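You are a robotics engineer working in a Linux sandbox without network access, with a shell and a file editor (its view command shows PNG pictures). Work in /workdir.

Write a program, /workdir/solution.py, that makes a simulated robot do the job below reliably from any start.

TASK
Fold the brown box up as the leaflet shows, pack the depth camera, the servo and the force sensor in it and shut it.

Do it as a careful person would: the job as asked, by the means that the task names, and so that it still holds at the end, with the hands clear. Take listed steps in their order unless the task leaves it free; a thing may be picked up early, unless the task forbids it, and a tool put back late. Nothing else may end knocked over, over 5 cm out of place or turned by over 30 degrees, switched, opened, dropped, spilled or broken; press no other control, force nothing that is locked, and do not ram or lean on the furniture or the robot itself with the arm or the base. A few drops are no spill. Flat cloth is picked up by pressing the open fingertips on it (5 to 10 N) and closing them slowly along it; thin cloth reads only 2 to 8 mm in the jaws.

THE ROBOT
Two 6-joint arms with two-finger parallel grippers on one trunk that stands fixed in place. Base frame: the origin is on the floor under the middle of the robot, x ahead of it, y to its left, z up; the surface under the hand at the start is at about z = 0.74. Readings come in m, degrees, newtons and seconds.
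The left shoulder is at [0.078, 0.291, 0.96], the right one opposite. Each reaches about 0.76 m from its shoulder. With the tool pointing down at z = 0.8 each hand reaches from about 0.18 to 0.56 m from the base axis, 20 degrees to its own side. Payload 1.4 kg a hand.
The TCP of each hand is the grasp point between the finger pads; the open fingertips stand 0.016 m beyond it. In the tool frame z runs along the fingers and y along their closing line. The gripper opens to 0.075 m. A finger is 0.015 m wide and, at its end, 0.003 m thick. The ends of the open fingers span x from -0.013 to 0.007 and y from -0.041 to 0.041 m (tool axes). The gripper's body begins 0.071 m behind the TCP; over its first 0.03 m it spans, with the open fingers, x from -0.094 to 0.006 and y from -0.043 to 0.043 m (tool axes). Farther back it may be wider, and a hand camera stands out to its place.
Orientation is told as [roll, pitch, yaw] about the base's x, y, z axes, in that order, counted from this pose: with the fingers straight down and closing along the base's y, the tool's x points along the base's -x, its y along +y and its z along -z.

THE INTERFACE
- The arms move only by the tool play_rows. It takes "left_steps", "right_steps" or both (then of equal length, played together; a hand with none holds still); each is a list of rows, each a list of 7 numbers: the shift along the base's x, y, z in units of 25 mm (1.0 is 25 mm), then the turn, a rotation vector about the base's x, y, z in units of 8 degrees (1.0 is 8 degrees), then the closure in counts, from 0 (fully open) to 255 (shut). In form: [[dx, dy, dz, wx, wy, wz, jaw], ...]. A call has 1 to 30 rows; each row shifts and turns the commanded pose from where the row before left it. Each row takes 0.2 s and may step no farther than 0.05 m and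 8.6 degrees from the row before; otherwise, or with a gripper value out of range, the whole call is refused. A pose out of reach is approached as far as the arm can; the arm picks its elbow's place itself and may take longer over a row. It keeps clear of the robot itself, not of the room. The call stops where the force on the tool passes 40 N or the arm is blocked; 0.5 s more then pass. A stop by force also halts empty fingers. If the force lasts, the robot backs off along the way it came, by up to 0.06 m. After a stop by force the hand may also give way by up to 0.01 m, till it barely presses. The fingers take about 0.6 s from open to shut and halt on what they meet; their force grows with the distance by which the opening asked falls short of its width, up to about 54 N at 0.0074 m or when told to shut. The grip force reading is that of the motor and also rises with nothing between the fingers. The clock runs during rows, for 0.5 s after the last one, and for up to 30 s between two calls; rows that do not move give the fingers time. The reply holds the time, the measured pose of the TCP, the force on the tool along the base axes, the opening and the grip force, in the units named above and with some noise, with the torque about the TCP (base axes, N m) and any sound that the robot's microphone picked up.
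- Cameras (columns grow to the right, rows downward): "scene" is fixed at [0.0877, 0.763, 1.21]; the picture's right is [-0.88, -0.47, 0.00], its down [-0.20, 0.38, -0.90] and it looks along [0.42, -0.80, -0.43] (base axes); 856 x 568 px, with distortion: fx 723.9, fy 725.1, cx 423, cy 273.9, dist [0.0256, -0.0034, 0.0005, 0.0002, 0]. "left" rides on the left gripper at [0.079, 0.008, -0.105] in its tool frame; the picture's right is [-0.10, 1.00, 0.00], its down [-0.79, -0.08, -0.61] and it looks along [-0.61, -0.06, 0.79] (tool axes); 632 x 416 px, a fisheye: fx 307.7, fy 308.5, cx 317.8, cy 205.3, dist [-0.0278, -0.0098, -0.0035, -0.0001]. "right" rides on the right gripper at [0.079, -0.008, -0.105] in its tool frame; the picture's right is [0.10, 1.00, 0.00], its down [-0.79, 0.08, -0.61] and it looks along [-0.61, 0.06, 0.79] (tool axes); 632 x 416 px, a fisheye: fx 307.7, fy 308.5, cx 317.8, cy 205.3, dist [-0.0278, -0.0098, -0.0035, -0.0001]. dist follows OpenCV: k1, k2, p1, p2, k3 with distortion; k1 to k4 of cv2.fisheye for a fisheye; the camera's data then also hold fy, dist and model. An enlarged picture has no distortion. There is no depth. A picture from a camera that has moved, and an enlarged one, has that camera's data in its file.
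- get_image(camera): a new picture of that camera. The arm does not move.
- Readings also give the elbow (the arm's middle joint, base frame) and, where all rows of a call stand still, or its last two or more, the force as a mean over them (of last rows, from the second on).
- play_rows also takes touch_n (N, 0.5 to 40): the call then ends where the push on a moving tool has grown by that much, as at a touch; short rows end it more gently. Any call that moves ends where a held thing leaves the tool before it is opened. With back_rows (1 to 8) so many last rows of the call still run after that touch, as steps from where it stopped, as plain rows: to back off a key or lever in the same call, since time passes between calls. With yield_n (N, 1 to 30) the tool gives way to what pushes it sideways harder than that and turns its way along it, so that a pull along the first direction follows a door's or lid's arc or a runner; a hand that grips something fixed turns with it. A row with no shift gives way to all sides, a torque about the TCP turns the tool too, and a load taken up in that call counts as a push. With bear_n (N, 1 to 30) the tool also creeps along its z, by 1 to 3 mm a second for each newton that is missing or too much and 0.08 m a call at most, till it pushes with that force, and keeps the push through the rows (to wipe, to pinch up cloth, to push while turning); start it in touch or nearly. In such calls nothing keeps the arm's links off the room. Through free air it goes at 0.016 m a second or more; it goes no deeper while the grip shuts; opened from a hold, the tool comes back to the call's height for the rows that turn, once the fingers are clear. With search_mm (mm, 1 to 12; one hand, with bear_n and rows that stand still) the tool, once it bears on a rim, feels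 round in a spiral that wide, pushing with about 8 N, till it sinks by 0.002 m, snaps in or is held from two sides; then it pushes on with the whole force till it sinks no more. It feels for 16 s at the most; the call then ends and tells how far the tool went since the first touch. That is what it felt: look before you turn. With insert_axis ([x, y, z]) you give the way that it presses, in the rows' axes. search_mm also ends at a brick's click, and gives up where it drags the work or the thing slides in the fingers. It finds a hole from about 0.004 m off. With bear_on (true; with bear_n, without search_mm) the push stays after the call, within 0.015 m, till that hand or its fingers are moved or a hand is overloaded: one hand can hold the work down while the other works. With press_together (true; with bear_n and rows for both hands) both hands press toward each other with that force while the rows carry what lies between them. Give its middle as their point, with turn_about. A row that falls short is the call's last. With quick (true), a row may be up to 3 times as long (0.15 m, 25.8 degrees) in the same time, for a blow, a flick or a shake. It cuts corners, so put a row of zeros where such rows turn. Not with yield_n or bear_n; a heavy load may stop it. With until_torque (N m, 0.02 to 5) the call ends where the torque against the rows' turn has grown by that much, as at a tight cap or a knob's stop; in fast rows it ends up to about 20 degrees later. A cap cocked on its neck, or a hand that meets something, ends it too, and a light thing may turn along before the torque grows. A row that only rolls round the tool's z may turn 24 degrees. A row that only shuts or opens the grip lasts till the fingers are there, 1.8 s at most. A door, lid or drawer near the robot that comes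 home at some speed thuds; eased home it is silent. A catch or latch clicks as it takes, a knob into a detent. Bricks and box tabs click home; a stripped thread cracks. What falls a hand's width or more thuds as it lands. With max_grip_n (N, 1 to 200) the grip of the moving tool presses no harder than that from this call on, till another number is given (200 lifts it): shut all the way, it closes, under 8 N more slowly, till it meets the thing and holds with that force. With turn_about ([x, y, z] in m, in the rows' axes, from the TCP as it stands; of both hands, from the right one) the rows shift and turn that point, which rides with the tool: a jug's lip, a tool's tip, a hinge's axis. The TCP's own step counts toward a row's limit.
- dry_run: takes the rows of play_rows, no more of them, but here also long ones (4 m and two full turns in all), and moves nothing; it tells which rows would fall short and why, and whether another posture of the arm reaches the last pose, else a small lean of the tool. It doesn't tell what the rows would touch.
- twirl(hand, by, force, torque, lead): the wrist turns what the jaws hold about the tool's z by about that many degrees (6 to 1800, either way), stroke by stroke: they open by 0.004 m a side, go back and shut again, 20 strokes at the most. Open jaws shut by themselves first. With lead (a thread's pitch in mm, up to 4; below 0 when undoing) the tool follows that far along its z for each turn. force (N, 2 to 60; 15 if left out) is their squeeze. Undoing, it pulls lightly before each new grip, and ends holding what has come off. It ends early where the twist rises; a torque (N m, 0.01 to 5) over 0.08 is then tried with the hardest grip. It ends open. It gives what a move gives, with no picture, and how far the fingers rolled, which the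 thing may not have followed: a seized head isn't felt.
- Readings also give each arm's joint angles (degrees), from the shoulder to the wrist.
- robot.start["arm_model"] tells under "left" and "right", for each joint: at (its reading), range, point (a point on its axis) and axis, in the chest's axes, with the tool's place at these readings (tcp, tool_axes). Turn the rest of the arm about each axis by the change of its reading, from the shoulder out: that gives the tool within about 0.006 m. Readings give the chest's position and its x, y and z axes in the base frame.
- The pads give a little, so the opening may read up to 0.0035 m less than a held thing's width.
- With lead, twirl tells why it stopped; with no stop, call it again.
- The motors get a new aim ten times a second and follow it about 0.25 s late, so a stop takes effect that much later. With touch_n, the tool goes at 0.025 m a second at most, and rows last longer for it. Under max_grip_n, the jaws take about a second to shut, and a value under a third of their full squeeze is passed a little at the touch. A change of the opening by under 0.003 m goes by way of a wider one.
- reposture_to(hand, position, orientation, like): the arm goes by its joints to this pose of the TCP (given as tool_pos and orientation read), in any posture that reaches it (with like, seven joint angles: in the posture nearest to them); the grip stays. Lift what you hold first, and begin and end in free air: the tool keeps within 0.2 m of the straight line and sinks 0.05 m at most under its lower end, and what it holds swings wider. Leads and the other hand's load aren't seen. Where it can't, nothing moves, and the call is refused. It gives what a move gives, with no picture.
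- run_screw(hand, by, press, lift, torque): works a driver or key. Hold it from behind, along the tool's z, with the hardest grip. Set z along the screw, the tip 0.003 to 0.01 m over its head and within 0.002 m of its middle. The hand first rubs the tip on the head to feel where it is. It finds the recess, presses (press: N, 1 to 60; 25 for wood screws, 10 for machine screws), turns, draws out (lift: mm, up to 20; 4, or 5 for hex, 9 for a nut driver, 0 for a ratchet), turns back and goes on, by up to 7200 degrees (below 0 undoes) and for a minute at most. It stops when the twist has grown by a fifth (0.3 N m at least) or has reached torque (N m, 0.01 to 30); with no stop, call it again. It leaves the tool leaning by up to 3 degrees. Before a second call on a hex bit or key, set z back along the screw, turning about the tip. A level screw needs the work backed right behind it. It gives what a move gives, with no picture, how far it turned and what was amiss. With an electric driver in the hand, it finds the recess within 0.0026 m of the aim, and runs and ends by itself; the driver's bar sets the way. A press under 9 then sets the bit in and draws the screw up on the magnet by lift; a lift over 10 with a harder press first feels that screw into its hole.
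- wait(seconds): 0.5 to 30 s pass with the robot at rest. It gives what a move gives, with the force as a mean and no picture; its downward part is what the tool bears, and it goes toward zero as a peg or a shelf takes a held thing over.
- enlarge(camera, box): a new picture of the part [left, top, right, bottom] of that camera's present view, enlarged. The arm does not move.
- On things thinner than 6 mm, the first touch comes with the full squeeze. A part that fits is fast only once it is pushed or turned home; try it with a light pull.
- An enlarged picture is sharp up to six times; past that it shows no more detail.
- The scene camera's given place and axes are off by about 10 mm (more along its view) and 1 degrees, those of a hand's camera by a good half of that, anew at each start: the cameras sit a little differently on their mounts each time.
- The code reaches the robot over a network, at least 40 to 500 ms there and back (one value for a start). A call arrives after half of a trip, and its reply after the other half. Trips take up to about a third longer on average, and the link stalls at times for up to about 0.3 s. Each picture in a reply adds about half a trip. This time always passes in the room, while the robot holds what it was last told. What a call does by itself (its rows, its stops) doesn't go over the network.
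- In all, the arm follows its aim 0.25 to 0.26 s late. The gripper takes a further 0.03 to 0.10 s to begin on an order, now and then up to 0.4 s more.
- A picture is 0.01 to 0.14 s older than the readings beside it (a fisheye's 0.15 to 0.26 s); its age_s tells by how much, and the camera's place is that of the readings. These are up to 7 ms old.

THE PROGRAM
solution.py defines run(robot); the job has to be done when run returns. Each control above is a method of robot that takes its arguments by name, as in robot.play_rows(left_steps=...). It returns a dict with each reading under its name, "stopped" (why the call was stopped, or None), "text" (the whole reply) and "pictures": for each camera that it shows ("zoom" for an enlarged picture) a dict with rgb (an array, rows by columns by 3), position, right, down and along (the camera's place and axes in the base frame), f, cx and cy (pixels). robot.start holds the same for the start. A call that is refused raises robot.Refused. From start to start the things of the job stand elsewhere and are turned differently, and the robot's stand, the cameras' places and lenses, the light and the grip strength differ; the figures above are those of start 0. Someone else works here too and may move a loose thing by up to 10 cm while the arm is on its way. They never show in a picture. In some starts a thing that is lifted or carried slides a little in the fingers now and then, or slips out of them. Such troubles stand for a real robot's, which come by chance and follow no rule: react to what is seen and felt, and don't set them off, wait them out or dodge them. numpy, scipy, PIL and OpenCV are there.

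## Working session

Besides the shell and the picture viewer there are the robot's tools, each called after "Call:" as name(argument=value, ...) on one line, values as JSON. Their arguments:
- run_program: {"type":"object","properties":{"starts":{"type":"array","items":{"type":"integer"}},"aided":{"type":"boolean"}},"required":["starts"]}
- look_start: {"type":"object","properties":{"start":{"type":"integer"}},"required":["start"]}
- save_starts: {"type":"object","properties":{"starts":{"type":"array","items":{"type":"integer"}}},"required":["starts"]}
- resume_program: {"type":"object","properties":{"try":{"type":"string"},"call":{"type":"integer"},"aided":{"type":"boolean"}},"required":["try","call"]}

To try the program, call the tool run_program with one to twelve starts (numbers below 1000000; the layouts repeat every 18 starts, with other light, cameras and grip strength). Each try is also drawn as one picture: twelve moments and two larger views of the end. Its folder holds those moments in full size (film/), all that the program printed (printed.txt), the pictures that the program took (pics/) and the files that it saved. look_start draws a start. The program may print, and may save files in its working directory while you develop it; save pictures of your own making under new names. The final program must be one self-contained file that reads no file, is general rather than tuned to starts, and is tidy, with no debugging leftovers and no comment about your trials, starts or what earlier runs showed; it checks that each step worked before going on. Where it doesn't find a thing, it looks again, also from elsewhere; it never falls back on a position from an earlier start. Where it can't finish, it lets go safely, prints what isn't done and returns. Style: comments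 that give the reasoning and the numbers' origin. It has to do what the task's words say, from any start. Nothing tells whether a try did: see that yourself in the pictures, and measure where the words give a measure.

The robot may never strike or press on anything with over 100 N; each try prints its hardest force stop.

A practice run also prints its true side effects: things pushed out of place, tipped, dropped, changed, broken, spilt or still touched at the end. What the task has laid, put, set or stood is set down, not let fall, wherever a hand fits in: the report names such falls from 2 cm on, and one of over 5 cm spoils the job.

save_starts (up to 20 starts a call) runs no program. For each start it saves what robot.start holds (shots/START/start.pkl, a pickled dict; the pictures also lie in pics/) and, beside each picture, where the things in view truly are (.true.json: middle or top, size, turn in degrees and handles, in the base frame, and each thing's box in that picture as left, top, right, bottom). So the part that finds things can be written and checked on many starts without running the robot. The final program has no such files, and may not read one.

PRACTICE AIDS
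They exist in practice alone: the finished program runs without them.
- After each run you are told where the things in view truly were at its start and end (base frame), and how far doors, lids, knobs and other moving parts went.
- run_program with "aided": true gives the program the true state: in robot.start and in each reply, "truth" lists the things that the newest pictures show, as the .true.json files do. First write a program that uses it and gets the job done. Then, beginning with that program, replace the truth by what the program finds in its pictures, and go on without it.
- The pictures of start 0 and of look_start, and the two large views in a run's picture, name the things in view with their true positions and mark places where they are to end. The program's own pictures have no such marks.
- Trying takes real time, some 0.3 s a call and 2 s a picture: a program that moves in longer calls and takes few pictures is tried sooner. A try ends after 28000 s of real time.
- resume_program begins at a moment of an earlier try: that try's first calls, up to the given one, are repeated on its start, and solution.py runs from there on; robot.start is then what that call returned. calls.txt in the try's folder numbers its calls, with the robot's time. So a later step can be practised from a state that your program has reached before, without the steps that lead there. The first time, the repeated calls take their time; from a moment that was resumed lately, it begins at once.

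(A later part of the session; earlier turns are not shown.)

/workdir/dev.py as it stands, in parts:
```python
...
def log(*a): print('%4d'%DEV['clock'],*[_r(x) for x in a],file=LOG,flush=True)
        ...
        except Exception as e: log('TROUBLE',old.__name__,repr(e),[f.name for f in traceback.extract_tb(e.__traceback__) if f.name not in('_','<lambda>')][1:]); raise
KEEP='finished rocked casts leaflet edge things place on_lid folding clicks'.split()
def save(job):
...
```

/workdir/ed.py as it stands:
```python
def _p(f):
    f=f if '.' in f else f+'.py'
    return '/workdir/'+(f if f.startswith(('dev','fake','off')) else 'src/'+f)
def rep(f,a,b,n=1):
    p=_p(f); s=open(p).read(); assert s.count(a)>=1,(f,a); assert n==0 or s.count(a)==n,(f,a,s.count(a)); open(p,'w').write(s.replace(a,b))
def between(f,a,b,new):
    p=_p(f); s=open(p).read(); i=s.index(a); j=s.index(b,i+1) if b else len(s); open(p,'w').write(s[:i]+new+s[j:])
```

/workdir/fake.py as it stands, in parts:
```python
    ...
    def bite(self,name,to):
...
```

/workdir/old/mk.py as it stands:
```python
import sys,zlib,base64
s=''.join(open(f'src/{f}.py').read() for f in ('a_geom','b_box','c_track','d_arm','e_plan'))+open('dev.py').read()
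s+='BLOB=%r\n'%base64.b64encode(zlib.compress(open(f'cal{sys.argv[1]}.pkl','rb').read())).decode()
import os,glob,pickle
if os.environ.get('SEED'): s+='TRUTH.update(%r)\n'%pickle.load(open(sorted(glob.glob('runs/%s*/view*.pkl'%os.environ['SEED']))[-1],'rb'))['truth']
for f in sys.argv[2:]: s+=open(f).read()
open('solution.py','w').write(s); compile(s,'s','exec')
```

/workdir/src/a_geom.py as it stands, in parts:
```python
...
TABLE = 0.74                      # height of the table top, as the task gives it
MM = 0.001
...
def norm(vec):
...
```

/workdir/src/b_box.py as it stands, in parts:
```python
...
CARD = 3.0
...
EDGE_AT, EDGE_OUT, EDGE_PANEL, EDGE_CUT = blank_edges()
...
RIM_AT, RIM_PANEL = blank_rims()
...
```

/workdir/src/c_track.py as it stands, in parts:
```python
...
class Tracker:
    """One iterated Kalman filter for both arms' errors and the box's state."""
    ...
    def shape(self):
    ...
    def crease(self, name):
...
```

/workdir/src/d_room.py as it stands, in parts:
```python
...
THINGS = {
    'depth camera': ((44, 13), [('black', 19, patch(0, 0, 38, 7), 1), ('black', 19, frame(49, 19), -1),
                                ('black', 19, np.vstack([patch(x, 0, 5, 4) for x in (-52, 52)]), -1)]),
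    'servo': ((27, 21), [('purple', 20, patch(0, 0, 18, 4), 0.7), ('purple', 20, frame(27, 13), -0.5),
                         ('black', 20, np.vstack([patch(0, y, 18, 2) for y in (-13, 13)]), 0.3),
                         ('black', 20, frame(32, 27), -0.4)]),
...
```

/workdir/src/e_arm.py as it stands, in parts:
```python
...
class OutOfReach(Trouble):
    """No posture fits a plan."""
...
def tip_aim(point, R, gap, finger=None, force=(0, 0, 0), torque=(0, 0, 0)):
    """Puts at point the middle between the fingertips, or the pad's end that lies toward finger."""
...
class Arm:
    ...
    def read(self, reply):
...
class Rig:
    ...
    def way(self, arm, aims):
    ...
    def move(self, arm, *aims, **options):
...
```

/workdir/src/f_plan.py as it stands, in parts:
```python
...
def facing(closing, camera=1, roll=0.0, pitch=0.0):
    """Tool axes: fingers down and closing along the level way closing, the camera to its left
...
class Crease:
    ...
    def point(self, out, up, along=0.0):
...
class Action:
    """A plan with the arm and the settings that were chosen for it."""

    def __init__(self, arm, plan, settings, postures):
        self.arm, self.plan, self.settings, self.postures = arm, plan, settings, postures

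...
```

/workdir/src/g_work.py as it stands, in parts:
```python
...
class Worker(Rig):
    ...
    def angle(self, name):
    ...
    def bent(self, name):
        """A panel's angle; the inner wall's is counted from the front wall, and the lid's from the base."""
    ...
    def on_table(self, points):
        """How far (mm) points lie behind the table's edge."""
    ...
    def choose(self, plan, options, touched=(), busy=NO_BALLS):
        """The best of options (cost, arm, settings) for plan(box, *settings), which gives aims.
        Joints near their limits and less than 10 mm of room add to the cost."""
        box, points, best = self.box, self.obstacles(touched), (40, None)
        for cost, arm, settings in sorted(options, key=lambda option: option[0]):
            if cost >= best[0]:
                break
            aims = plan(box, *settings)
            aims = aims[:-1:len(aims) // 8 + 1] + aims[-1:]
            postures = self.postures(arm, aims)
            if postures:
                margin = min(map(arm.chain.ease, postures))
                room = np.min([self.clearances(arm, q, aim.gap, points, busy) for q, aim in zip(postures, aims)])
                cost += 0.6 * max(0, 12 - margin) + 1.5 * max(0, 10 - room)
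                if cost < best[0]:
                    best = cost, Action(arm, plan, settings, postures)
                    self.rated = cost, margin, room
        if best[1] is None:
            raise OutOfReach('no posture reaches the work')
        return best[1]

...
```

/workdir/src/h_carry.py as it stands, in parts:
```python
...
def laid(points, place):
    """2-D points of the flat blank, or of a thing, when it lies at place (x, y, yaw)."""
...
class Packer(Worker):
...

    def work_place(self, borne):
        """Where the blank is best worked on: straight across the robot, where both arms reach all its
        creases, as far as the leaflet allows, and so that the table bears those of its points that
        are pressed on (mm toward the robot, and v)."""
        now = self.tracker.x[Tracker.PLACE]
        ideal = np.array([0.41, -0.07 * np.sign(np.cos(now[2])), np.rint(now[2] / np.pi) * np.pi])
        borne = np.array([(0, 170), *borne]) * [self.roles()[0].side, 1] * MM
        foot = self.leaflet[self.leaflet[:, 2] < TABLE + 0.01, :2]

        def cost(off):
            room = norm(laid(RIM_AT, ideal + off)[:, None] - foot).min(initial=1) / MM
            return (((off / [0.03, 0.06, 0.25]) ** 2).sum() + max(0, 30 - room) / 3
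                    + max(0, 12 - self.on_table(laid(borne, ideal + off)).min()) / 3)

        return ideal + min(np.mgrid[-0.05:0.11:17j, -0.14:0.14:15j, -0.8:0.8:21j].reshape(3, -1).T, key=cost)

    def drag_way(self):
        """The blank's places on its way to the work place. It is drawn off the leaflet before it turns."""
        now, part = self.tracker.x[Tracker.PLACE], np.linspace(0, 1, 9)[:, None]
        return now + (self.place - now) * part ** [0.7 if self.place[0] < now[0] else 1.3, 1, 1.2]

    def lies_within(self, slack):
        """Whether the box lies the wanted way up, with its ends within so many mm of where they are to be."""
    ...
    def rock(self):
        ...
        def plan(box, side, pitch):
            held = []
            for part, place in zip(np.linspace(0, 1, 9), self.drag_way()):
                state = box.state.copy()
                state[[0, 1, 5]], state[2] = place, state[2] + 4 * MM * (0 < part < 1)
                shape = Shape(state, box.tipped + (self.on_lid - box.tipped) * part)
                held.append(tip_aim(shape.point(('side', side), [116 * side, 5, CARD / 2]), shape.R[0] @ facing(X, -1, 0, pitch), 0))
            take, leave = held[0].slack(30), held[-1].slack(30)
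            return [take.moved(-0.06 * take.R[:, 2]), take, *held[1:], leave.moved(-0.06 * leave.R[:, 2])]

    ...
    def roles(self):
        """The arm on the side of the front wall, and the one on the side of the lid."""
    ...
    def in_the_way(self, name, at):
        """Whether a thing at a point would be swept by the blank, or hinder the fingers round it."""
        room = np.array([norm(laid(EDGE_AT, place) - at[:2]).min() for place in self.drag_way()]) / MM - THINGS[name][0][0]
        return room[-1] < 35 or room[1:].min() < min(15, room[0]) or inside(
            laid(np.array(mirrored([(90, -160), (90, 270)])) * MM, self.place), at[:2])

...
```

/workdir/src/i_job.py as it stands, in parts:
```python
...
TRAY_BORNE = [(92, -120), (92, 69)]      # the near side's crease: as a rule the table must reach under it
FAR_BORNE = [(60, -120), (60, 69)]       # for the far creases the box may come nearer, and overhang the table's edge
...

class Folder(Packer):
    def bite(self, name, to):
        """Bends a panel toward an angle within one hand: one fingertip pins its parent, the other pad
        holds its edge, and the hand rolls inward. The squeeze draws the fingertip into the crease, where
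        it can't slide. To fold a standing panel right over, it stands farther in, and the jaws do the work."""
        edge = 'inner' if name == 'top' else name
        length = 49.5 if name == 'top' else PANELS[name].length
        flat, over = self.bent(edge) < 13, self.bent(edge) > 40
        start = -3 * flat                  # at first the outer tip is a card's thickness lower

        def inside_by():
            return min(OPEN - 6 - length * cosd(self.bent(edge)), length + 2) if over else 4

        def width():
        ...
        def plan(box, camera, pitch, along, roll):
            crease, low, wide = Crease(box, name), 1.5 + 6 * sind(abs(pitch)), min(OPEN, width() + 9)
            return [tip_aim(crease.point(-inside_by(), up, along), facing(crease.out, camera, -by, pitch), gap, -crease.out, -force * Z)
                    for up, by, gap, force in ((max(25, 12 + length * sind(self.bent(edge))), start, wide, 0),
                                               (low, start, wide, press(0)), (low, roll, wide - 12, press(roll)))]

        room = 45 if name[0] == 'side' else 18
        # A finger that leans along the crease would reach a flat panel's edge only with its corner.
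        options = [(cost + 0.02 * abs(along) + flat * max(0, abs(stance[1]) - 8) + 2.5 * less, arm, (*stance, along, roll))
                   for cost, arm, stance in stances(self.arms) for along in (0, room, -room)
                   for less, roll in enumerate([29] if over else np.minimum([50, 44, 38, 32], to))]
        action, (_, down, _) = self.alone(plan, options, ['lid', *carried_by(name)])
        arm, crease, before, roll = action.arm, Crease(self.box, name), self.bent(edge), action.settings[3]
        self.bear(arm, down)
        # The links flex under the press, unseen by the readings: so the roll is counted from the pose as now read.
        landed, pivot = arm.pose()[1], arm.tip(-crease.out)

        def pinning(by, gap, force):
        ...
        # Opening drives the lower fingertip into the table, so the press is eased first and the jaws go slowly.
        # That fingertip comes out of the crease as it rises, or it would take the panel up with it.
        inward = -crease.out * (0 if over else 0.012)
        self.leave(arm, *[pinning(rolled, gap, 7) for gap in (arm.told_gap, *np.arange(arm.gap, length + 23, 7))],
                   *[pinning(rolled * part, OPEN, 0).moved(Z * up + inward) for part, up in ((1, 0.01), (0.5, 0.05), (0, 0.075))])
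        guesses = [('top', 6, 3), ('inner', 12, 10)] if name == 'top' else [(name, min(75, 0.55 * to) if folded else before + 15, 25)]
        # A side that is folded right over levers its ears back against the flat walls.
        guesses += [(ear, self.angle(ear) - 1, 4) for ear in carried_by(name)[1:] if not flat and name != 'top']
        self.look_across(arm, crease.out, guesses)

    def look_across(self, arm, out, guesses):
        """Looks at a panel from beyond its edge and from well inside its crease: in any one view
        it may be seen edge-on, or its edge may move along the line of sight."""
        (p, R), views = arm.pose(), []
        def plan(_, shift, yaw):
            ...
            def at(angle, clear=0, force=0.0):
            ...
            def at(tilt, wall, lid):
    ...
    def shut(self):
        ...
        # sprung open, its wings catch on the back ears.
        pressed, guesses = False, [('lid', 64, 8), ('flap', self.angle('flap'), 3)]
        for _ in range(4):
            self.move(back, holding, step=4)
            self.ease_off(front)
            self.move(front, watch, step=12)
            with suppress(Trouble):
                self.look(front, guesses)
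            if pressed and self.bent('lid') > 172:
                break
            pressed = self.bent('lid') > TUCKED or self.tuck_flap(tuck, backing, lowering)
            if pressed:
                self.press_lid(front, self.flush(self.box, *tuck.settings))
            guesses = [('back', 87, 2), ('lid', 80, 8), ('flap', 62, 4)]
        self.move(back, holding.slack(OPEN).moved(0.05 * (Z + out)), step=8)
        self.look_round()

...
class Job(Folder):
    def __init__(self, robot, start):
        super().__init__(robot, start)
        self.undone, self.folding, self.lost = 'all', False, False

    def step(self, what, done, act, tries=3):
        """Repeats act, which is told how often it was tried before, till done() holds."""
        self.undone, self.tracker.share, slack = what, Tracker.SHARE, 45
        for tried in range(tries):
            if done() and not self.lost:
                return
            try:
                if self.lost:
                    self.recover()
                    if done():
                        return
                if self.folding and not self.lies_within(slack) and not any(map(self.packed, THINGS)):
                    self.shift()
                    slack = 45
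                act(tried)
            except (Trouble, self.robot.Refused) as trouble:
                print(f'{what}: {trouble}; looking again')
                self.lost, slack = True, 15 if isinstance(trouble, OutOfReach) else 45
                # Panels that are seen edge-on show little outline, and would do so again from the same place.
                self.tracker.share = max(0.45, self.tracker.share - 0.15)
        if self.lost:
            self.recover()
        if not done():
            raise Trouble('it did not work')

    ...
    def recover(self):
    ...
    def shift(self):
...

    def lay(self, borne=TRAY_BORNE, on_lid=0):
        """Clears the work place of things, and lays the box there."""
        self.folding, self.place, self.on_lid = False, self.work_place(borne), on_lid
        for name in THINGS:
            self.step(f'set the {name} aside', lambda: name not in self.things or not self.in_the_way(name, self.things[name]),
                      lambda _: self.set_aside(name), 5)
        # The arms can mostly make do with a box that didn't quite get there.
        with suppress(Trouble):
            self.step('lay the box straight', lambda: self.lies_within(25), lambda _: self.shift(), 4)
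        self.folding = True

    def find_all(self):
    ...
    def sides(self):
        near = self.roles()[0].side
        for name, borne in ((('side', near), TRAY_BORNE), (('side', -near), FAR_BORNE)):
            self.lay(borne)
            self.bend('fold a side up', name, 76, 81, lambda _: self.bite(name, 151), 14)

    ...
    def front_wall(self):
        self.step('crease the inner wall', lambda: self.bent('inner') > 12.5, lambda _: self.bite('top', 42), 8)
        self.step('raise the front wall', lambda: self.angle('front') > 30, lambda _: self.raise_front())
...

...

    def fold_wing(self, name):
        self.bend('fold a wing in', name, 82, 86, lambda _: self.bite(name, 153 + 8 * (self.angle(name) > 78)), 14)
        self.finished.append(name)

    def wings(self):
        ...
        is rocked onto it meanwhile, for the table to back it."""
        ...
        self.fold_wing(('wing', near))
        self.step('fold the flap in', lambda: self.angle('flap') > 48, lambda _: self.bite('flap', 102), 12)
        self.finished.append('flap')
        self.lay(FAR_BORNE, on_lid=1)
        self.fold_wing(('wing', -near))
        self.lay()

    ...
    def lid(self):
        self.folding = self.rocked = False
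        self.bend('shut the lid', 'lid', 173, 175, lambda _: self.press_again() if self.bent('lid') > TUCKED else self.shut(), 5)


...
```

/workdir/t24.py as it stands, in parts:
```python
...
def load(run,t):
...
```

```bash
cd /workdir && awk '($1>=541 && $1<=601)||($1>=634 && $1<=668)||($1>=725 && $1<=816)' runs/074_start127/log.txt | grep -v "travel\|look_across\|tour" | cut -c1-140; echo; awk '($1>=1575 && $1<=1603)' runs/074_start140/log.txt | grep -v "travel\|look_across\|tour" | cut -c1-140; grep -n "def keep_up" -B12 -A12 src/e_arm.py | cut -d- -f2-; sed -n 196,214p src/e_arm.py
```

```text
 541   look 52 L 110/111,148/159 [401 68 -176] [-16 -3 0]  fe+=-2/1! s-=-1/0
 541 BITE [side -1] 151
 541   use bite left [-1 0 -45 50] [3.3 8 17.2] 0s
 545   look 53 L 119/124 [400 69 -175] [-17 -2 1]  fe+=-2/1!
 547    . settle l [-116 -46 22] [-2 -0 0] g 58.4 0 
 549    . settle l [-116 -46 24] [5 -2 -1] g 58.4 0 
 551    . bear l [-115 -46 2] [-7 2 1] g 58.4 0 
 552    . bear l [-115 -45 1] [-5 1 4] g 58.4 0 
 553    . bear l [-115 -45 0] [-2 2 7] g 57.6 0 
 554    . bear l [-116 -48 -3] [-1 0 20] g 57.6 0 
 557    . bite l [-116 -48 -3] [-2 -0 19] g 48.5 6 
 558    . bite l [-117 -48 -2] [1 -0 19] g 46.6 12 
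 560    . bite l [-114 -47 -1] [3 1 21] g 36.5 0 
 564    . leave l [-122 -48 70] [-5 2 0] g 74.6 0 
 570   look 55 L 112/113,150/154 [399 66 -175] [-16 -3 0]  s-=-1/0
 570 BITE [side -1] 151
 570   use bite left [-1 0 -45 50] [4.1 6.7 17.2] 0s
 574   look 56 L 119/122 [398 67 -174] [-17 -2 1] 
 576    . settle l [-116 -46 21] [-4 2 -1] g 57.5 0 
 578    . settle l [-114 -46 22] [7 -2 -1] g 57.5 0 
 580    . settle l [-116 -44 25] [-1 2 -2] g 57.5 0 
 581    . bear l [-117 -44 5] [-0 0 1] g 57.5 0 
 582    . bear l [-118 -44 1] [-1 -1 2] g 57.5 0 
 583    . bear l [-117 -43 0] [4 -1 8] g 57.5 0 
 584    . bear l [-117 -45 -2] [2 -1 17] g 57.5 0 
 585    . bear l [-117 -45 -3] [-3 2 20] g 57.6 1 
 588    . bite l [-114 -47 -3] [-2 1 21] g 48.5 4 
 589    . bite l [-114 -48 -3] [-2 0 21] g 46.7 14 
 591    . bite l [-110 -47 -1] [0 1 21] g 35.2 0 
 595    . leave l [-120 -49 68] [-3 1 -1] g 75.1 0 
 601   look 58 L 111/111,137/155 [395 65 -174] [-16 -4 0]  s-=-0/0
 601 BITE [side -1] 151
 601   use bite left [-1 0 -45 50] [4.9 5.4 17.2] 0s
 634   look 61 L 110/111,133/154 [393 65 -173] [-17 -3 0]  fe+=-3/1! s-=-0/0
 634 BITE [side -1] 151
 634   use bite left [1 0 -45 50] [5.2 4.8 17.2] 0s
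 642   look 62 L 204/210 [393 62 -173] [-17 -6 -0] 
 643    . settle l [-118 -44 25] [-9 5 1] g 58 0 
 646    . bear l [-116 -45 1] [-3 0 8] g 58 0 
 647    . bear l [-117 -46 -3] [0 -2 20] g 57.6 0 
 650    . bite l [-117 -46 -3] [-1 -0 19] g 47.5 1 
 652    . bite l [-117 -46 -3] [-1 -0 20] g 45.5 11 
 653    . bite l [-114 -44 -1] [2 -1 24] g 39.3 14 s-=6
 655    . bite l [-111 -45 -0] [3 1 24] g 39.3 14 s-=12
 656    . bite l [-109 -44 1] [3 2 23] g 35.9 0 s-=0
 660    . leave l [-125 -43 68] [-6 3 0] g 74.9 0 
 668   look 64 L 179/184,161/163 [391 63 -172] [-17 -4 1]  s-=0/0
 668 BITE [side -1] 151
 668   use bite left [1 0 -45 50] [4.8 5.5 17.2] 0s
 725   look 70 L 157/160,154/159 [379 59 -171] [-18 -4 0]  s-=1/0
 725 DRAG
 725   use drag left [-145 0 15] [0 40.7 48] 0s
 725   use drag right [225 0 15] [0 37.2 56.4] 0s
 741   look 71 L 274/291 [380 61 -171] [-17 -2 0] 
 743    . bear l [4 -145 2] [-2 2 13] g 0 29 
 744    . bear l [5 -145 1] [-1 2 20] g 0 29 
 746    . bear r [2 228 3] [-0 -2 5] g 0.1 38 
 747    . bear r [2 229 2] [-2 -1 11] g 0.1 39 
 748    . bear r [3 229 1] [-3 -0 15] g 0.1 39 
 750    . drag l [2 -148 1] [-8 -4 25] g 0 29 r [5 225 1] [5 -4 16] g 0.1 39 
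 751    . drag l [-1 -149 1] [-12 -3 23] g 0 29 r [5 225 1] [2 -7 16] g 0.1 38 
 752    . drag l [-15 -151 2] [-10 -1 20] g 0 29 r [6 222 1] [4 -6 16] g 0.1 38 
 753    . drag l [-30 -152 3] [-8 0 14] g 0 29 r [5 219 2] [4 -4 13] g 0.1 38 
 754    . drag l [-44 -153 3] [-8 -0 10] g 0 29 r [5 217 1] [1 -6 15] g 0.1 38 
 755    . drag l [-47 -153 2] [-8 1 14] g 0 29 r [5 215 2] [0 -8 13] g 0.1 39 
 756    . drag l [-47 -153 1] [-8 -0 18] g 0 29 r [5 215 1] [1 -8 16] g 0.1 39 
 757    . drag l [-48 -153 1] [-9 -1 19] g 0 29 r [4 215 1] [2 -7 14] g 0.1 38 
 758    . drag l [-48 -153 1] [-9 0 19] g 0 29 r [4 215 1] [2 -8 15] g 0.1 38 
 758    . drag l [-49 -153 1] [-3 -1 17] g 0 29 r [4 215 1] [1 -8 16] g 0.1 38 
 761    . drag l [-50 -151 57] [0 0 -2] g 0 29 r [-0 218 59] [1 -1 -2] g 0.1 38 
 762   look 72 L 265/268 [400 73 -176] [-17 -2 -0] 
 762   look 73 R 216/225 [398 73 -176] [-19 -2 0] 
 762 BITE [side -1] 151
 762   use bite left [-1 0 -45 50] [2.9 8.6 17.2] 0s
 774   look 74 L 120/121 [398 70 -176] [-19 -5 -0] 
 775    . settle l [-118 -44 25] [-7 3 2] g 57.8 0 
 778    . bear l [-114 -46 1] [-0 0 3] g 57.8 0 
 778    . bear l [-115 -46 -0] [-0 0 6] g 57.3 0 
 780    . bear l [-116 -49 -4] [-6 2 21] g 56.9 0 
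 783    . bite l [-114 -50 -3] [-2 1 22] g 49.5 7 
 789    . bite l [-115 -50 -4] [-2 0 22] g 48.6 19 
 790    . bite l [-111 -49 -3] [2 -0 23] g 41.3 24 s-=8
 792    . bite l [-109 -49 -1] [3 2 26] g 41.3 24 s-=15
 793    . bite l [-107 -49 1] [3 2 24] g 40.9 24 s-=22
 795    . bite l [-105 -48 3] [3 2 24] g 40.9 23 s-=29
 796    . bite l [-104 -48 6] [1 2 23] g 40.9 23 s-=35
 798    . bite l [-103 -48 8] [0 2 20] g 40.5 22 s-=42
 799    . bite l [-101 -47 10] [-1 2 20] g 40.3 19 s-=48
 801    . bite l [-100 -47 12] [-1 1 18] g 39.9 19 s-=55
 809    . leave l [-117 -48 71] [-4 2 1] g 73.4 0 s-=28
 816   look 76 L 118/121,136/163 [402 70 -175] [-17 -4 1]  s-=30/28
 816 BITE [side -1] 151
 816   use bite left [1 10 -45 50] [3.4 12.5 16.9] 0s

1575   look 130 R 143/150,104/112 T z45 [414 72 -179] [-3 6 1]  w-=-1/0
1575 BITE [wing -1] 153
1575   use bite right [-1 10 18 50] [7.6 7.4 17.1] 1s
1580   look 131 R 170/201 T z45 [414 71 -180] [-3 6 0] 
1581    . settle r [-107 208 26] [-9 -2 1] g 50.3 0 
1583    . settle r [-108 207 26] [-9 -2 0] g 50.3 0 
1585    . bear r [-105 209 2] [-4 -1 2] g 50.3 0 
1586    . bear r [-106 209 0] [-7 -2 5] g 50.3 0 
1587    . bear r [-106 210 -2] [-2 2 22] g 49.5 0 
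1589    . bite r [-106 210 -3] [-5 0 21] g 39.6 4 
1591    . bite r [-105 210 -3] [-1 2 22] g 39 14 
1592    . bite r [-104 209 -2] [3 2 25] g 30.8 16 w-=7
1594    . bite r [-100 209 -2] [2 0 24] g 27.9 0 w-=0
1598    . leave r [-114 208 73] [-9 -2 -0] g 74.8 0 
1603   look 133 R 142/150,105/110 T z45 [414 73 -180] [-3 5 1]  w-=-1/0
1603 BITE [wing -1] 153
1603   use bite right [-1 10 18 50] [7.2 8.2 17.1] 1s
        axes, points = self.chain.forward(q)[2:]
        return (axes * (cross(aim.at - points, aim.force) + aim.torque)).sum(1) / self.STIFFNESS

    def boosted(self, aim):
        """The arm's big joints press harder by boost. It acts at the wrist, which needs none."""
        more, wrist = -Z * self.boost, aim.p + aim.R @ [-0.044, 0, -0.2]
        return Aim(aim.p, aim.R, aim.gap, aim.force + more, aim.at, aim.torque + cross(wrist - aim.at, more))

    def bearing(self, aim):
        """An aim that presses down, at the height where the hand now rests."""
        return self.boosted(aim.moved(Z * (self.pose()[0] - aim.p)))

87:    def keep_up(self, press):
        """Corrects the boost by the force as read. That lags for the joints' friction, so it isn't trusted all the way."""
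        self.boost = max(self.boost + np.clip(0.6 * (press - self.force[2]), -7, 4), -press / 2)

    def rows(self, way, step, swing):
        """Rows through a way of (joint angles, opening)."""
        rows = []
        for q, gap in way:
            q = np.clip(q, *(self.chain.range + [0.005, -0.005]).T)
            p, R = self.chain.forward(q)[:2]
            shift, spin = p - self.told_p, np.degrees(rotvec(R @ self.told_R.T))
            count = int(max(norm(shift) / (step * MM), norm(spin) / swing)) + 1
            for k in range(1, count + 1):
        The fingertips must have met it before the force is put on, or they would slide off their place."""
        press, arm.boost, height = -aim.force[2], 0, np.inf
        for depth in (2, 5, 8, 11):
            self.move(arm, aim.slack().moved(-Z * depth * MM), step=12)
            sunk, height = height - arm.pose()[0][2], arm.pose()[0][2]
            if arm.force[2] > 5 or (sunk < 1.5 * MM and depth > 5):
                break
        for _ in range(4):
            height = arm.pose()[0][2]
            self.move(arm, arm.bearing(aim), step=8)
            if height - arm.pose()[0][2] < 2 * MM:
                arm.keep_up(press)
            if arm.force[2] > 0.85 * press:
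                break
        if arm.force[2] < 0.3 * press:
            raise OutOfReach(f'the {arm.name} hand does not come to bear on the box')

    def picture(self, arm):
        return self.robot.get_image(camera=arm.name)['pictures'][arm.name]
```

```bash
cd /workdir && cat > t34.py <<'E'
import glob,re,collections
R=[]
for d in sorted(glob.glob('runs/07[1-4]_start*')):
    ang={}; cur=None
    for l in open(d+'/log.txt'):
        m=re.search(r'BITE (\[\w+ -?1\]|flap)',l)
        if m: cur=dict(n=m[1],run=d[5:],g=[]); continue
        if not cur: continue
        m=re.search(r'use bite (\w+) \[(.*?)\] \[(.*?)\]',l)
        if m: cur.update(arm=m[1],s=[float(x) for x in m[2].split()],r=[float(x) for x in m[3].split()])
        m=re.search(r'\. (bite|bear) \w \[(.*?)\] \[(.*?)\] g (\S+) (\S+)',l)
        if m: cur['g'].append((m[1],[int(x) for x in m[2].split()],[int(x) for x in m[3].split()],float(m[4]),int(m[5])))
        if ' look ' in l and ',' in l and 's' in cur:
            k={'[side 1]':'s\+','[side -1]':'s-','[wing 1]':'w\+','[wing -1]':'w-','flap':'fl'}[cur['n']]
            m=re.search(' '+k+r'=(-?\d+)/(-?\d+)',l)
            if not m: continue
            a=int(m[2]); b=ang.get(cur['n'],0); ang[cur['n']]=a
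            yaw=int(re.search(r'\[-?\d+ -?\d+ (-?\d+)\]',l)[1]); far=('-1' in cur['n'])==(abs(yaw)>90)
            if b<13: R.append(dict(cur,a=a,kind=cur['n'].strip('[')[:4]+('' if cur['n']=='flap' else 'FAR' if far else 'near')))
            cur=None
def tab(f,sel=lambda r:1):
    C=collections.defaultdict(list)
    for r in R:
        if sel(r): C[f(r)].append(r['a']>=13)
    print('; '.join(f'{k}: {sum(v)}/{len(v)}' for k,v in sorted(C.items())))
tab(lambda r:r['kind'])
far=lambda r:'FAR' in r['kind']
tab(lambda r:(r['kind'],int(r['r'][1]//2*2)),far)
tab(lambda r:(r['kind'],r['arm'],*r['s'][:3]),far)
def last(r): return [g for g in r['g'] if g[0]=='bear'][-1]
for kind in('sideFAR','wingFAR','sidenear','wingnear'):
    print(kind,'inner tip inside crease by'); tab(lambda r:round((91.6 if 'side' in kind else 87)-(abs(last(r)[1][0])-last(r)[3]/2))//2*2,lambda r:r['kind']==kind and r['g'])
E
python3 t34.py 2>&1 | grep -v Warn
```

```text
  k={'[side 1]':'s\+','[side -1]':'s-','[wing 1]':'w\+','[wing -1]':'w-','flap':'fl'}[cur['n']]
  k={'[side 1]':'s\+','[side -1]':'s-','[wing 1]':'w\+','[wing -1]':'w-','flap':'fl'}[cur['n']]
flap: 48/50; sideFAR: 48/92; sidenear: 48/66; wingFAR: 47/58; wingnear: 48/52
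('sideFAR', 2): 5/14; ('sideFAR', 4): 6/18; ('sideFAR', 6): 13/26; ('sideFAR', 8): 15/22; ('sideFAR', 10): 9/12; ('wingFAR', 2): 11/16; ('wingFAR', 4): 14/16; ('wingFAR', 6): 14/16; ('wingFAR', 8): 4/6; ('wingFAR', 10): 3/3; ('wingFAR', 12): 1/1
('sideFAR', 'left', -1.0, -20.0, -45.0): 1/1; ('sideFAR', 'left', -1.0, -10.0, -45.0): 2/21; ('sideFAR', 'left', -1.0, 0.0, -45.0): 37/54; ('sideFAR', 'left', 1.0, 0.0, -45.0): 2/5; ('sideFAR', 'left', 1.0, 10.0, -45.0): 2/3; ('sideFAR', 'right', -1.0, 10.0, 45.0): 2/6; ('sideFAR', 'right', 1.0, 0.0, 45.0): 2/2; ('wingFAR', 'left', 1.0, 0.0, -18.0): 4/4; ('wingFAR', 'right', -1.0, 0.0, 18.0): 11/11; ('wingFAR', 'right', -1.0, 10.0, 0.0): 1/1; ('wingFAR', 'right', -1.0, 10.0, 18.0): 15/21; ('wingFAR', 'right', -1.0, 20.0, 18.0): 1/2; ('wingFAR', 'right', -1.0, 30.0, 0.0): 1/1; ('wingFAR', 'right', 1.0, -10.0, -18.0): 1/1; ('wingFAR', 'right', 1.0, -10.0, 0.0): 0/2; ('wingFAR', 'right', 1.0, 0.0, -18.0): 10/12; ('wingFAR', 'right', 1.0, 0.0, 0.0): 2/2; ('wingFAR', 'right', 1.0, 0.0, 18.0): 1/1
sideFAR inner tip inside crease by
2: 11/30; 4: 13/26; 6: 21/31; 8: 3/5
wingFAR inner tip inside crease by
2: 3/4; 4: 17/21; 6: 25/29; 8: 2/4
sidenear inner tip inside crease by
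-2: 8/11; 0: 23/35; 2: 16/19; 4: 1/1
wingnear inner tip inside crease by
-4: 2/2; -2: 8/9; 0: 27/27; 2: 10/13; 4: 1/1
```

```bash
cd /workdir && sed -n 1,30p src/g_work.py && python3 - <<'E'
from ed import *
between('h_carry','    def work_place(','    def drag_way','''    def work_place(self, borne, nearer):
        """Where the blank is best worked on: straight across the robot, where both arms reach all its
        creases, as far as the leaflet allows, and so that the table bears those of its points that
        are pressed on (mm toward the robot, and v)."""
        now = self.tracker.x[Tracker.PLACE]
        ideal = np.array([0.41 - nearer, -0.07 * np.sign(np.cos(now[2])), np.rint(now[2] / np.pi) * np.pi])
        borne = np.array([(0, 170), *borne]) * [self.roles()[0].side, 1] * MM
        foot = self.leaflet[self.leaflet[:, 2] < TABLE + 0.01, :2]

        def cost(place):
            room = norm(laid(RIM_AT, place)[:, None] - foot).min(initial=1) / MM
            return ((((place - ideal) / [0.03, 0.06, 0.25]) ** 2).sum() + max(0, 30 - room) / 3
                    + max(0, 12 - self.on_table(laid(borne, place)).min()) / 3)

        def cost_with_reach(place):
            self.tracker.x[Tracker.PLACE] = place
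            try:
                return cost(place) + self.choose(*self.unreached).cost / 3
            except OutOfReach:
                return cost(place) + 100
            finally:
                self.tracker.x[Tracker.PLACE] = now

        best = min(ideal + np.mgrid[-0.05:0.11:17j, -0.14:0.14:15j, -0.8:0.8:21j].reshape(3, -1).T, key=cost)
        if not self.unreached:
            return best
        # Work that was out of reach even there is planned anew for the places round it.
        near = best + np.mgrid[-1:2, -1:2, -1:2].reshape(3, -1).T * [0.03, 0.05, 0.15]
        return min(sorted(near, key=cost)[:14], key=cost_with_reach)

''')
rep('f_plan','''settings, postures):
        self.arm, self.plan, self.settings, self.postures = arm, plan, settings, postures''','''settings, postures, cost):
        self.arm, self.plan, self.settings, self.postures, self.cost = arm, plan, settings, postures, cost''')
rep('g_work','Action(arm, plan, settings, postures)','Action(arm, plan, settings, postures, cost)')
E
sed -n 1,12p src/e_arm.py; grep -n "PLACE =" src/*.py
```

```text
# ---------------------------------------------------------------- getting about
class Worker(Rig):
    """The robot, with what it knows of the table: it looks, and takes its hands to their work."""

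    def __init__(self, robot, start):
        super().__init__(robot, start)
        self.casts = {}
        self.leaflet, self.edge = np.zeros((0, 3)), None
        self.things = {}               # name: x, y, yaw as last seen
        self.finished = []             # creases that a look from afar would only make less certain
        self.rocked = False            # whether the box may be off its base

    @property
    def box(self):
        return self.tracker.shape()

    def angle(self, name):
        return self.box.angle[PANELS[name].index]

    def bent(self, name):
        """A panel's angle; the inner wall's is counted from the front wall, and the lid's from the base."""
        return self.angle(name) + (name == 'inner') * self.angle('top') + (name == 'lid') * self.angle('back')

    def other(self, arm):
        return self.arms[1 - arm.eye]

    def other_balls(self, arm, extra=0.0):
        middles, radii = arm_balls(self.other(arm), self.other(arm).q)


# ---------------------------------------------------------------- moving
class Trouble(Exception):
    """A step could not be done."""


class OutOfReach(Trouble):
    """No posture fits a plan."""


class Aim:
src/c_track.py:78:    PLACE = BOX.start + np.array([0, 1, 5])
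```

```bash
cd /workdir && python3 - <<'E'
from ed import *
rep('h_carry','def work_place(self, borne, nearer):','def work_place(self, borne, nearer, unreached):')
rep('h_carry','self.unreached','unreached',0)
rep('e_arm','''    """No posture fits a plan."""
''','''    """No posture fits a plan. choice holds the arguments of the choice that failed, if one did."""

    def __init__(self, why, choice=None):
        super().__init__(why)
        self.choice = choice
''')
rep('g_work',"raise OutOfReach('no posture reaches the work')","raise OutOfReach('no posture reaches the work', (plan, options, touched))")
between('i_job','''        self.undone, self.tracker.share, slack = what''','''                # Panels that are seen edge-on''','''        self.undone, self.tracker.share, unreached = what, Tracker.SHARE, None
        for tried in range(tries):
            if done() and not self.lost:
                return
            try:
                if self.lost:
                    self.recover()
                    if done():
                        return
                if self.laid_for and not any(map(self.packed, THINGS)):
                    if unreached:
                        self.lay(*self.laid_for, unreached.choice)
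                        self.undone = what
                    # Each try that fails nudges the box a little, so now and then it is laid straight again.
                    if not self.lies_within(15 if unreached or tried % 7 == 6 else 45):
                        self.shift()
                unreached = None
                act(tried)
            except (Trouble, self.robot.Refused) as trouble:
                print(f'{what}: {trouble}; looking again')
                self.lost, unreached = True, trouble if isinstance(trouble, OutOfReach) else None
''')
rep('i_job',"self.undone, self.folding, self.lost = 'all', False, False","""self.undone, self.lost = 'all', False
        self.laid_for = None               # what the box was last laid for, as long as it is to be kept so""")
between('i_job','    def lay(','        for name in THINGS:\n            self.step(f\'set','''    def lay(self, borne=TRAY_BORNE, on_lid=0, nearer=0, unreached=None):
        """Clears the work place of things, and lays the box there."""
        self.laid_for, self.place, self.on_lid = None, self.work_place(borne, nearer, unreached), on_lid
''')
rep('i_job','        self.folding = True\n','        self.laid_for = borne, on_lid, nearer\n')
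rep('i_job','self.folding = self.rocked = False','self.laid_for, self.rocked = None, False')
rep('i_job','self.lay(FAR_BORNE, on_lid=1)','self.lay(FAR_BORNE[1:], on_lid=1, nearer=0.03)')
rep('i_job',"name, 82, 86, lambda _: self.bite(name, 153 + 8 * (self.angle(name) > 78)), 14)","name, 86, 88.5, lambda _: self.bite(name, 156 + 5 * (self.angle(name) > 78)), 24)")
rep('i_job',"""    def fold_wing(self, name):
""","""    def fold_wing(self, name):
        # A wing that is 5 degrees short of its side wall's angle comes down on top of that.
""")
rep('i_job',"self.bite(name, 151), 14)","self.bite(name, 151), 24)")
rep('i_job',"self.bite('flap', 102), 12)","self.bite('flap', 102), 16)")
rep('i_job',"self.bite('top', 42), 8)","self.bite('top', 42), 12)")
rep('i_job',"""        options = [(cost + 0.02 * abs(along) + flat * max(0, abs(stance[1]) - 8) + 2.5 * less, arm, (*stance, along, roll))
""","""        # The arm's errors go with its posture, so one in which the pad has slipped off is likely to fail again.
        options = [(cost + 0.02 * abs(along) + 2 * flat * max(0, abs(stance[1]) - 8) + 2.5 * less
                    + 1.5 * self.slips.count((name, arm.name, *stance, along)), arm, (*stance, along, roll))
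""")
rep('i_job',"""        self.look_across(arm, crease.out, guesses)

    def look_across""","""        self.look_across(arm, crease.out, guesses)
        if flat and self.bent(edge) < before + 5:
            self.slips.append((name, arm.name, *action.settings[:3]))

    def look_across""")
rep('i_job',"""class Folder(Packer):
""","""class Folder(Packer):
    def __init__(self, robot, start):
        super().__init__(robot, start)
        self.slips = []                    # the bites that came to nothing

""")
rep('i_job',"""        for _ in range(4):
            self.move(back, holding, step=4)""","""        for tried in range(4):
            self.move(back, holding, step=4)""")
rep('i_job',"""            if pressed and self.bent('lid') > 172:
                break
""","""            # A wing that has come down on a side wall stops the lid at about 133 degrees.
            if pressed and self.bent('lid') > 172 or not tried and 125 < self.bent('lid') < 140:
                break
""")
rep('h_carry',"""                held.append(tip_aim(shape.point(('side', side), [116 * side, 5, CARD / 2]), shape.R[0] @ facing(X, -1, 0, pitch), 0))
""","""                # The hand leans a little outward: leaning in, it would bend the wall into the wing's way.
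                held.append(tip_aim(shape.point(('side', side), [116 * side, 5, CARD / 2]),
                                    shape.R[0] @ facing(X, -1, 2 * side, pitch), 0))
""")
rep('dev',"on_lid folding clicks","on_lid laid_for slips clicks")
E
grep -n "def facing" -A10 src/*.py; grep -n "folding\b" src/*.py dev.py fake.py; python3 mk.py; ls shots | tr '\n' ' '; (python3 fake.py 3 17 11 5 > o1.txt 2>&1 & python3 fake.py 8 12 2 14 > o2.txt 2>&1; wait); cat o1.txt o2.txt; for s in 3 17 11 5 8 12 2 14; do awk '/STAGE wings/{f=1} /STAGE contents/{f=0} f' runs/fk_$s/log.txt | grep "LAY\|use rock\|use bite" | cut -c6- | sed 's/  use //' | awk '/LAY/{n=0; printf "\n"} n++<3' | tr '\n' '|'; echo; done
```

```text
src/f_plan.py:24:def facing(closing, camera=1, roll=0.0, pitch=0.0):
src/f_plan.py-25-    """Tool axes: fingers down and closing along the level way closing, the camera to its left
src/f_plan.py-26-    (1) or right (-1). pitch leans the hand toward its camera, roll then leans it toward closing."""
src/f_plan.py-27-    x = camera * cross(Z, closing)
src/f_plan.py-28-    R = np.transpose([x, cross(-Z, x), -Z])
src/f_plan.py-29-    return turn(cross(Z, closing), roll) @ turn(cross(Z, x), pitch) @ R
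src/f_plan.py-30-
src/f_plan.py-31-
src/f_plan.py-32-def home_joints(arm, aim):
src/f_plan.py-33-    """A first guess of the joint angles for an aim. The right arm's are the left one's mirrored."""
src/f_plan.py-34-    reach = aim.p - 0.17 * aim.R[:, 2] - 0.044 * aim.R[:, 0] - arm.chain.point[0]
src/b_box.py:49:        self.axis = cross(self.out, Z)             # folding turns about this axis
src/i_job.py:3:# ---------------------------------------------------------------- folding
0 1 10 11 12 13 14 15 16 17 2 3 4 5 6 7 8 9 3 clock 1287 cpu 37 LIMIT 0 TRUNK 0 aside 0
17 clock 1313 cpu 66 LIMIT 0 TRUNK 0 aside 1
11 clock 1339 cpu 50 LIMIT 0 TRUNK 0 aside 1
5 clock 1327 cpu 32 LIMIT 0 TRUNK 0 aside 2
8 clock 1343 cpu 52 LIMIT 0 TRUNK 0 aside 2
12 clock 1337 cpu 37 LIMIT 0 TRUNK 0 aside 2
2 clock 1314 cpu 36 LIMIT 0 TRUNK 0 aside 1
14 clock 1321 cpu 40 LIMIT 0 TRUNK 0 aside 2
|LAY [[92 69] [87 215] [20 245]]|rock left [1 40] [1 21.2 59.8] 0s|bite right [1 0 -18 38] [10 9.3 26.2] 1s||LAY [[60 69]]|rock left [1 40] [1 21.2 99] 0s|bite right [-1 0 18 50] [3.4 13.2 17.1] 0s||LAY|rock left [1 30] [0.8 10.6 75.3] 0s|
|LAY [[92 69] [87 215] [20 245]]|rock left [1 40] [1 21.3 83] 0s|bite right [1 0 -18 38] [10 9.3 26.2] 1s||LAY [[60 69]]|rock left [1 40] [1 21.3 99] 0s|bite right [-1 0 18 50] [3.4 13.2 17.1] 0s||LAY|rock left [1 30] [0.8 10.7 89.5] 0s|
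|LAY [[92 69] [87 215] [20 245]]|rock right [-1 40] [1 21.2 83] 0s|bite left [-1 0 18 38] [10 9.3 26.2] 1s||LAY [[60 69]]|rock right [-1 40] [1 21.2 99] 0s|bite left [1 0 -18 50] [3.4 13.2 17.1] 0s||LAY|rock right [-1 30] [0.8 10.6 89.5] 0s|
|LAY [[92 69] [87 215] [20 245]]|rock left [1 40] [1 21.2 83] 0s|bite right [1 0 -18 38] [10 9.3 26.2] 1s||LAY [[60 69]]|rock left [1 40] [1 21.2 99] 0s|bite right [-1 0 18 50] [3.4 13.2 17.1] 0s||LAY|rock left [1 30] [0.8 10.7 89.5] 0s|
|LAY [[92 69] [87 215] [20 245]]|rock left [1 40] [1 18.2 70.9] 0s|bite right [1 0 -18 32] [10.9 12.1 30.2] 1s||LAY [[60 69]]|rock left [1 40] [1 18.2 99] 0s|bite right [-1 0 18 50] [7.5 5.1 17.1] 1s||LAY|rock left [1 40] [1 20.8 70.9] 0s|
|LAY [[92 69] [87 215] [20 245]]|rock left [1 40] [1 21.2 74.7] 0s|bite right [1 0 -18 38] [10 9.3 26.2] 1s||LAY [[60 69]]|rock left [1 40] [1 21.2 99] 0s|bite right [-1 0 18 50] [3.4 13.2 17.1] 0s||LAY|rock left [1 30] [0.8 10.6 89.5] 0s|
|LAY [[92 69] [87 215] [20 245]]|rock left [1 40] [1 21.2 83] 0s|bite right [1 0 -18 38] [10 9.3 26.2] 1s||LAY [[60 69]]|rock left [1 40] [1 21.2 99] 0s|bite right [-1 0 18 50] [3.4 13.2 17.1] 0s||LAY|rock left [1 30] [0.8 10.7 89.5] 0s|
|LAY [[92 69] [87 215] [20 245]]|rock left [1 40] [1 21.3 83] 0s|bite right [1 0 -18 38] [10 9.3 26.2] 1s||LAY [[60 69]]|rock left [1 40] [1 21.3 99] 0s|bite right [-1 0 18 50] [3.4 13.2 17.1] 0s||LAY|rock left [1 30] [0.8 10.7 89.5] 0s|
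```

```bash
cd /workdir && cat > t35.py <<'E'
import sys,time
exec(open('t24.py').read().split("if __name__")[0])
class Got(Exception): pass
for d in sorted(glob.glob('runs/07[34]_start*')):
    L=open(d+'/log.txt').read().splitlines(); i=[k for k,l in enumerate(L) if 'STAGE wings' in l][0]
    t=[l.split()[0] for l in L[i:] if 'LAY [[60' in l][0]
    job,D=load(d[5:],t); name=('wing',-job.roles()[0].side)
    def alone(plan,options,touched):
        job.ch=plan,options,touched; job.choose(plan,options,touched); raise Got
    job.alone=alone
    def tr():
        try: job.bite(name,153)
        except Got: return '%4.1f/%2.0f'%job.rated[:2]
        except OutOfReach: return '--'
    now=job.tracker.x[Tracker.PLACE]; a=tr(); job.place=p=job.work_place(FAR_BORNE[1:],.03,None); w=job.lies_within(25); job.tracker.x[Tracker.PLACE]=p
    print(d[5:],(now*[1e3,1e3,57.3]).round(),a,'stay' if w else 'rock',(p*[1e3,1e3,57.3]).round(),tr(),[n for n in job.things if job.in_the_way(n,job.things[n])],end=' ')
    if d[-3:] in('129','134'):
        job.tracker.x[Tracker.PLACE]=now; t0=time.time(); p=job.work_place(FAR_BORNE,0,job.ch); job.tracker.x[Tracker.PLACE]=p; print('fallback',(p*[1e3,1e3,57.3]).round(),tr(),round(time.time()-t0),end='')
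    print()
E
python3 t35.py
```

```text
073_start108 [ 405.   68. -180.]  5.5/ 8 rock [ 380.   70. -180.]  3.0/13 [] 
073_start110 [ 411.   64. -181.]  6.2/ 7 rock [ 380.   70. -180.]  3.3/12 [] 
073_start112 [ 412.   60. -180.]  7.6/ 5 rock [ 380.   70. -180.]  3.4/13 [] 
073_start113 [ 414.   65. -180.] 12.6/ 7 rock [ 380.   70. -180.]  3.4/12 [] 
073_start114 [ 410.   68. -178.] 15.4/ 3 rock [ 380.   70. -180.]  4.8/10 ['force sensor'] 
073_start115 [ 424.   70. -179.] 14.1/ 2 rock [ 380.   70. -180.]  3.4/12 [] 
073_start116 [ 427.  114. -174.] -- rock [ 380.   70. -180.]  3.0/13 [] 
073_start117 [409.  67. 180.]  6.0/ 8 rock [380.  70. 180.]  3.0/13 [] 
073_start119 [414. -65.   0.]  6.5/ 7 rock [380. -70.   0.]  3.0/13 ['servo'] 
073_start121 [413.  72. 179.]  6.9/ 6 rock [380.  70. 180.]  3.0/12 [] 
073_start124 [ 417.   65. -179.] 12.8/ 5 rock [ 380.   70. -180.]  3.7/11 [] 
073_start125 [434.  59. 184.] 38.4/ 2 rock [400.  70. 185.] 12.9/ 7 [] 
074_start127 [ 415.   62. -180.] 13.3/ 6 rock [ 380.   70. -180.]  3.8/11 [] 
074_start128 [ 419.   66. -178.] 13.7/ 6 rock [ 380.   70. -180.]  3.4/14 [] 
074_start129 [ 415.   71. -169.] -- rock [ 380.   70. -180.]  3.3/11 [] fallback [ 400.   20. -179.]  3.3/11 29
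074_start131 [ 434.   79. -178.] 36.1/ 3 rock [ 380.   70. -180.]  3.4/12 [] 
074_start132 [ 416.   69. -179.] 14.1/ 2 rock [ 380.   70. -180.]  4.8/10 ['force sensor'] 
074_start134 [ 441.  111. -165.] -- rock [ 380.   70. -180.]  3.0/13 [] fallback [ 410.   70. -189.]  3.0/13 23
074_start136 [ 415.   78. -177.] 14.3/ 5 rock [ 380.   70. -180.]  3.1/12 [] 
074_start137 [415. -68.  -1.]  7.5/ 5 rock [380. -70.   0.]  3.0/13 ['servo'] 
074_start138 [418.  69. 183.] 36.8/ 2 rock [380.  70. 180.]  5.8/ 8 [] 
074_start140 [ 413.   70. -179.] 12.6/ 7 rock [ 380.   70. -180.]  3.4/13 [] 
074_start141 [409.  69. 179.]  7.6/ 5 rock [380.  70. 180.]  3.4/13 [] 
074_start143 [440.  69. 189.] -- rock [400.  70. 185.] 13.2/ 6 [] 
```

```bash
cd /workdir && grep -n "class Shape" -A32 src/b_box.py | cut -d- -f2-; grep -n "EDGE_AT\b.*=" src/*.py | head -3; python3 - <<'E'
from ed import *
rep('h_carry',"""        room = np.array([norm(laid(EDGE_AT, place) - at[:2])""","""        outline = np.clip(EDGE_AT[:, :2], [-0.1, -1], [0.1, 1]) if self.tracker.tipped else EDGE_AT      # then its sides are up
        room = np.array([norm(laid(outline, place) - at[:2])""")
E
python3 mk.py; python3 t35.py | grep "'"
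```

```text
94:class Shape:
    """The box in one state: x, y, lift, two tilts, yaw, then each crease's angle (radians).
    It rests on its base (tipped 0), or is rocked over the back crease onto its back wall and lid (1)."""

    def __init__(self, state, tipped):
        self.state, self.tipped, self.origin = state, tipped, state[:3] + Z * TABLE
        self.angle = np.degrees(np.r_[0, state[6:]])
        level, back = rot([state[3], state[4], 0]) @ rot(Z * state[5]), PANELS['back']
        R = [level @ turn(back.axis, -tipped * self.angle[back.index])]
        t = [self.origin + (level - R[0]) @ back.at]
        for panel in list(PANELS.values())[1:]:
            k = panel.parent.index
            R.append(R[k] @ rot(panel.axis * state[5 + panel.index]))
            t.append(t[k] + (R[k] - R[-1]) @ panel.at)
        self.R, self.t = np.array(R), np.array(t)

    def point(self, name, flat):
        """Where a panel's point, given in mm on the flat blank, now is."""
        k = PANELS[name].index
        return np.asarray(flat, float) * MM @ self.R[k].T + self.t[k]

    def local(self, point, name='base'):
        k = PANELS[name].index
        return (point - self.t[k]) @ self.R[k] / MM

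    def twists(self):
        panels = list(PANELS.values())[1:]
        axes = np.array([self.R[p.index] @ p.axis for p in panels])
        points = np.array([self.R[p.index] @ p.at + self.t[p.index] for p in panels])
        return np.hstack([shifts(np.eye(3)), spins(np.eye(3), self.origin), spins(axes, points)])

    def hides(self, eye, points, own):
        """Which points (on the panels own) lie behind another panel."""
src/b_box.py:86:EDGE_AT, EDGE_OUT, EDGE_PANEL, EDGE_CUT = blank_edges()
073_start119 [414. -65.   0.]  6.5/ 7 rock [380. -70.   0.]  3.0/13 ['servo'] 
074_start137 [415. -68.  -1.]  7.5/ 5 rock [380. -70.   0.]  3.0/13 ['servo'] 
```

```bash
cd /workdir && python3 - <<'E'
from ed import *
rep('h_carry',"""        outline = np.clip(EDGE_AT[:, :2], [-0.1, -1], [0.1, 1]) if self.tracker.tipped else EDGE_AT      # then its sides are up
""","""        # By the time that the box leaves its lid again, all but its base, back wall and lid are folded up.
        outline = np.clip(EDGE_AT[:, :2], [-0.1, -0.1], [0.1, 0.245]) if self.tracker.tipped else EDGE_AT
""")
E
python3 mk.py; python3 t35.py | grep -c "'"; python3 fake.py 11
```

```text
0
11 clock 1339 cpu 63 LIMIT 0 TRUNK 0 aside 1
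```

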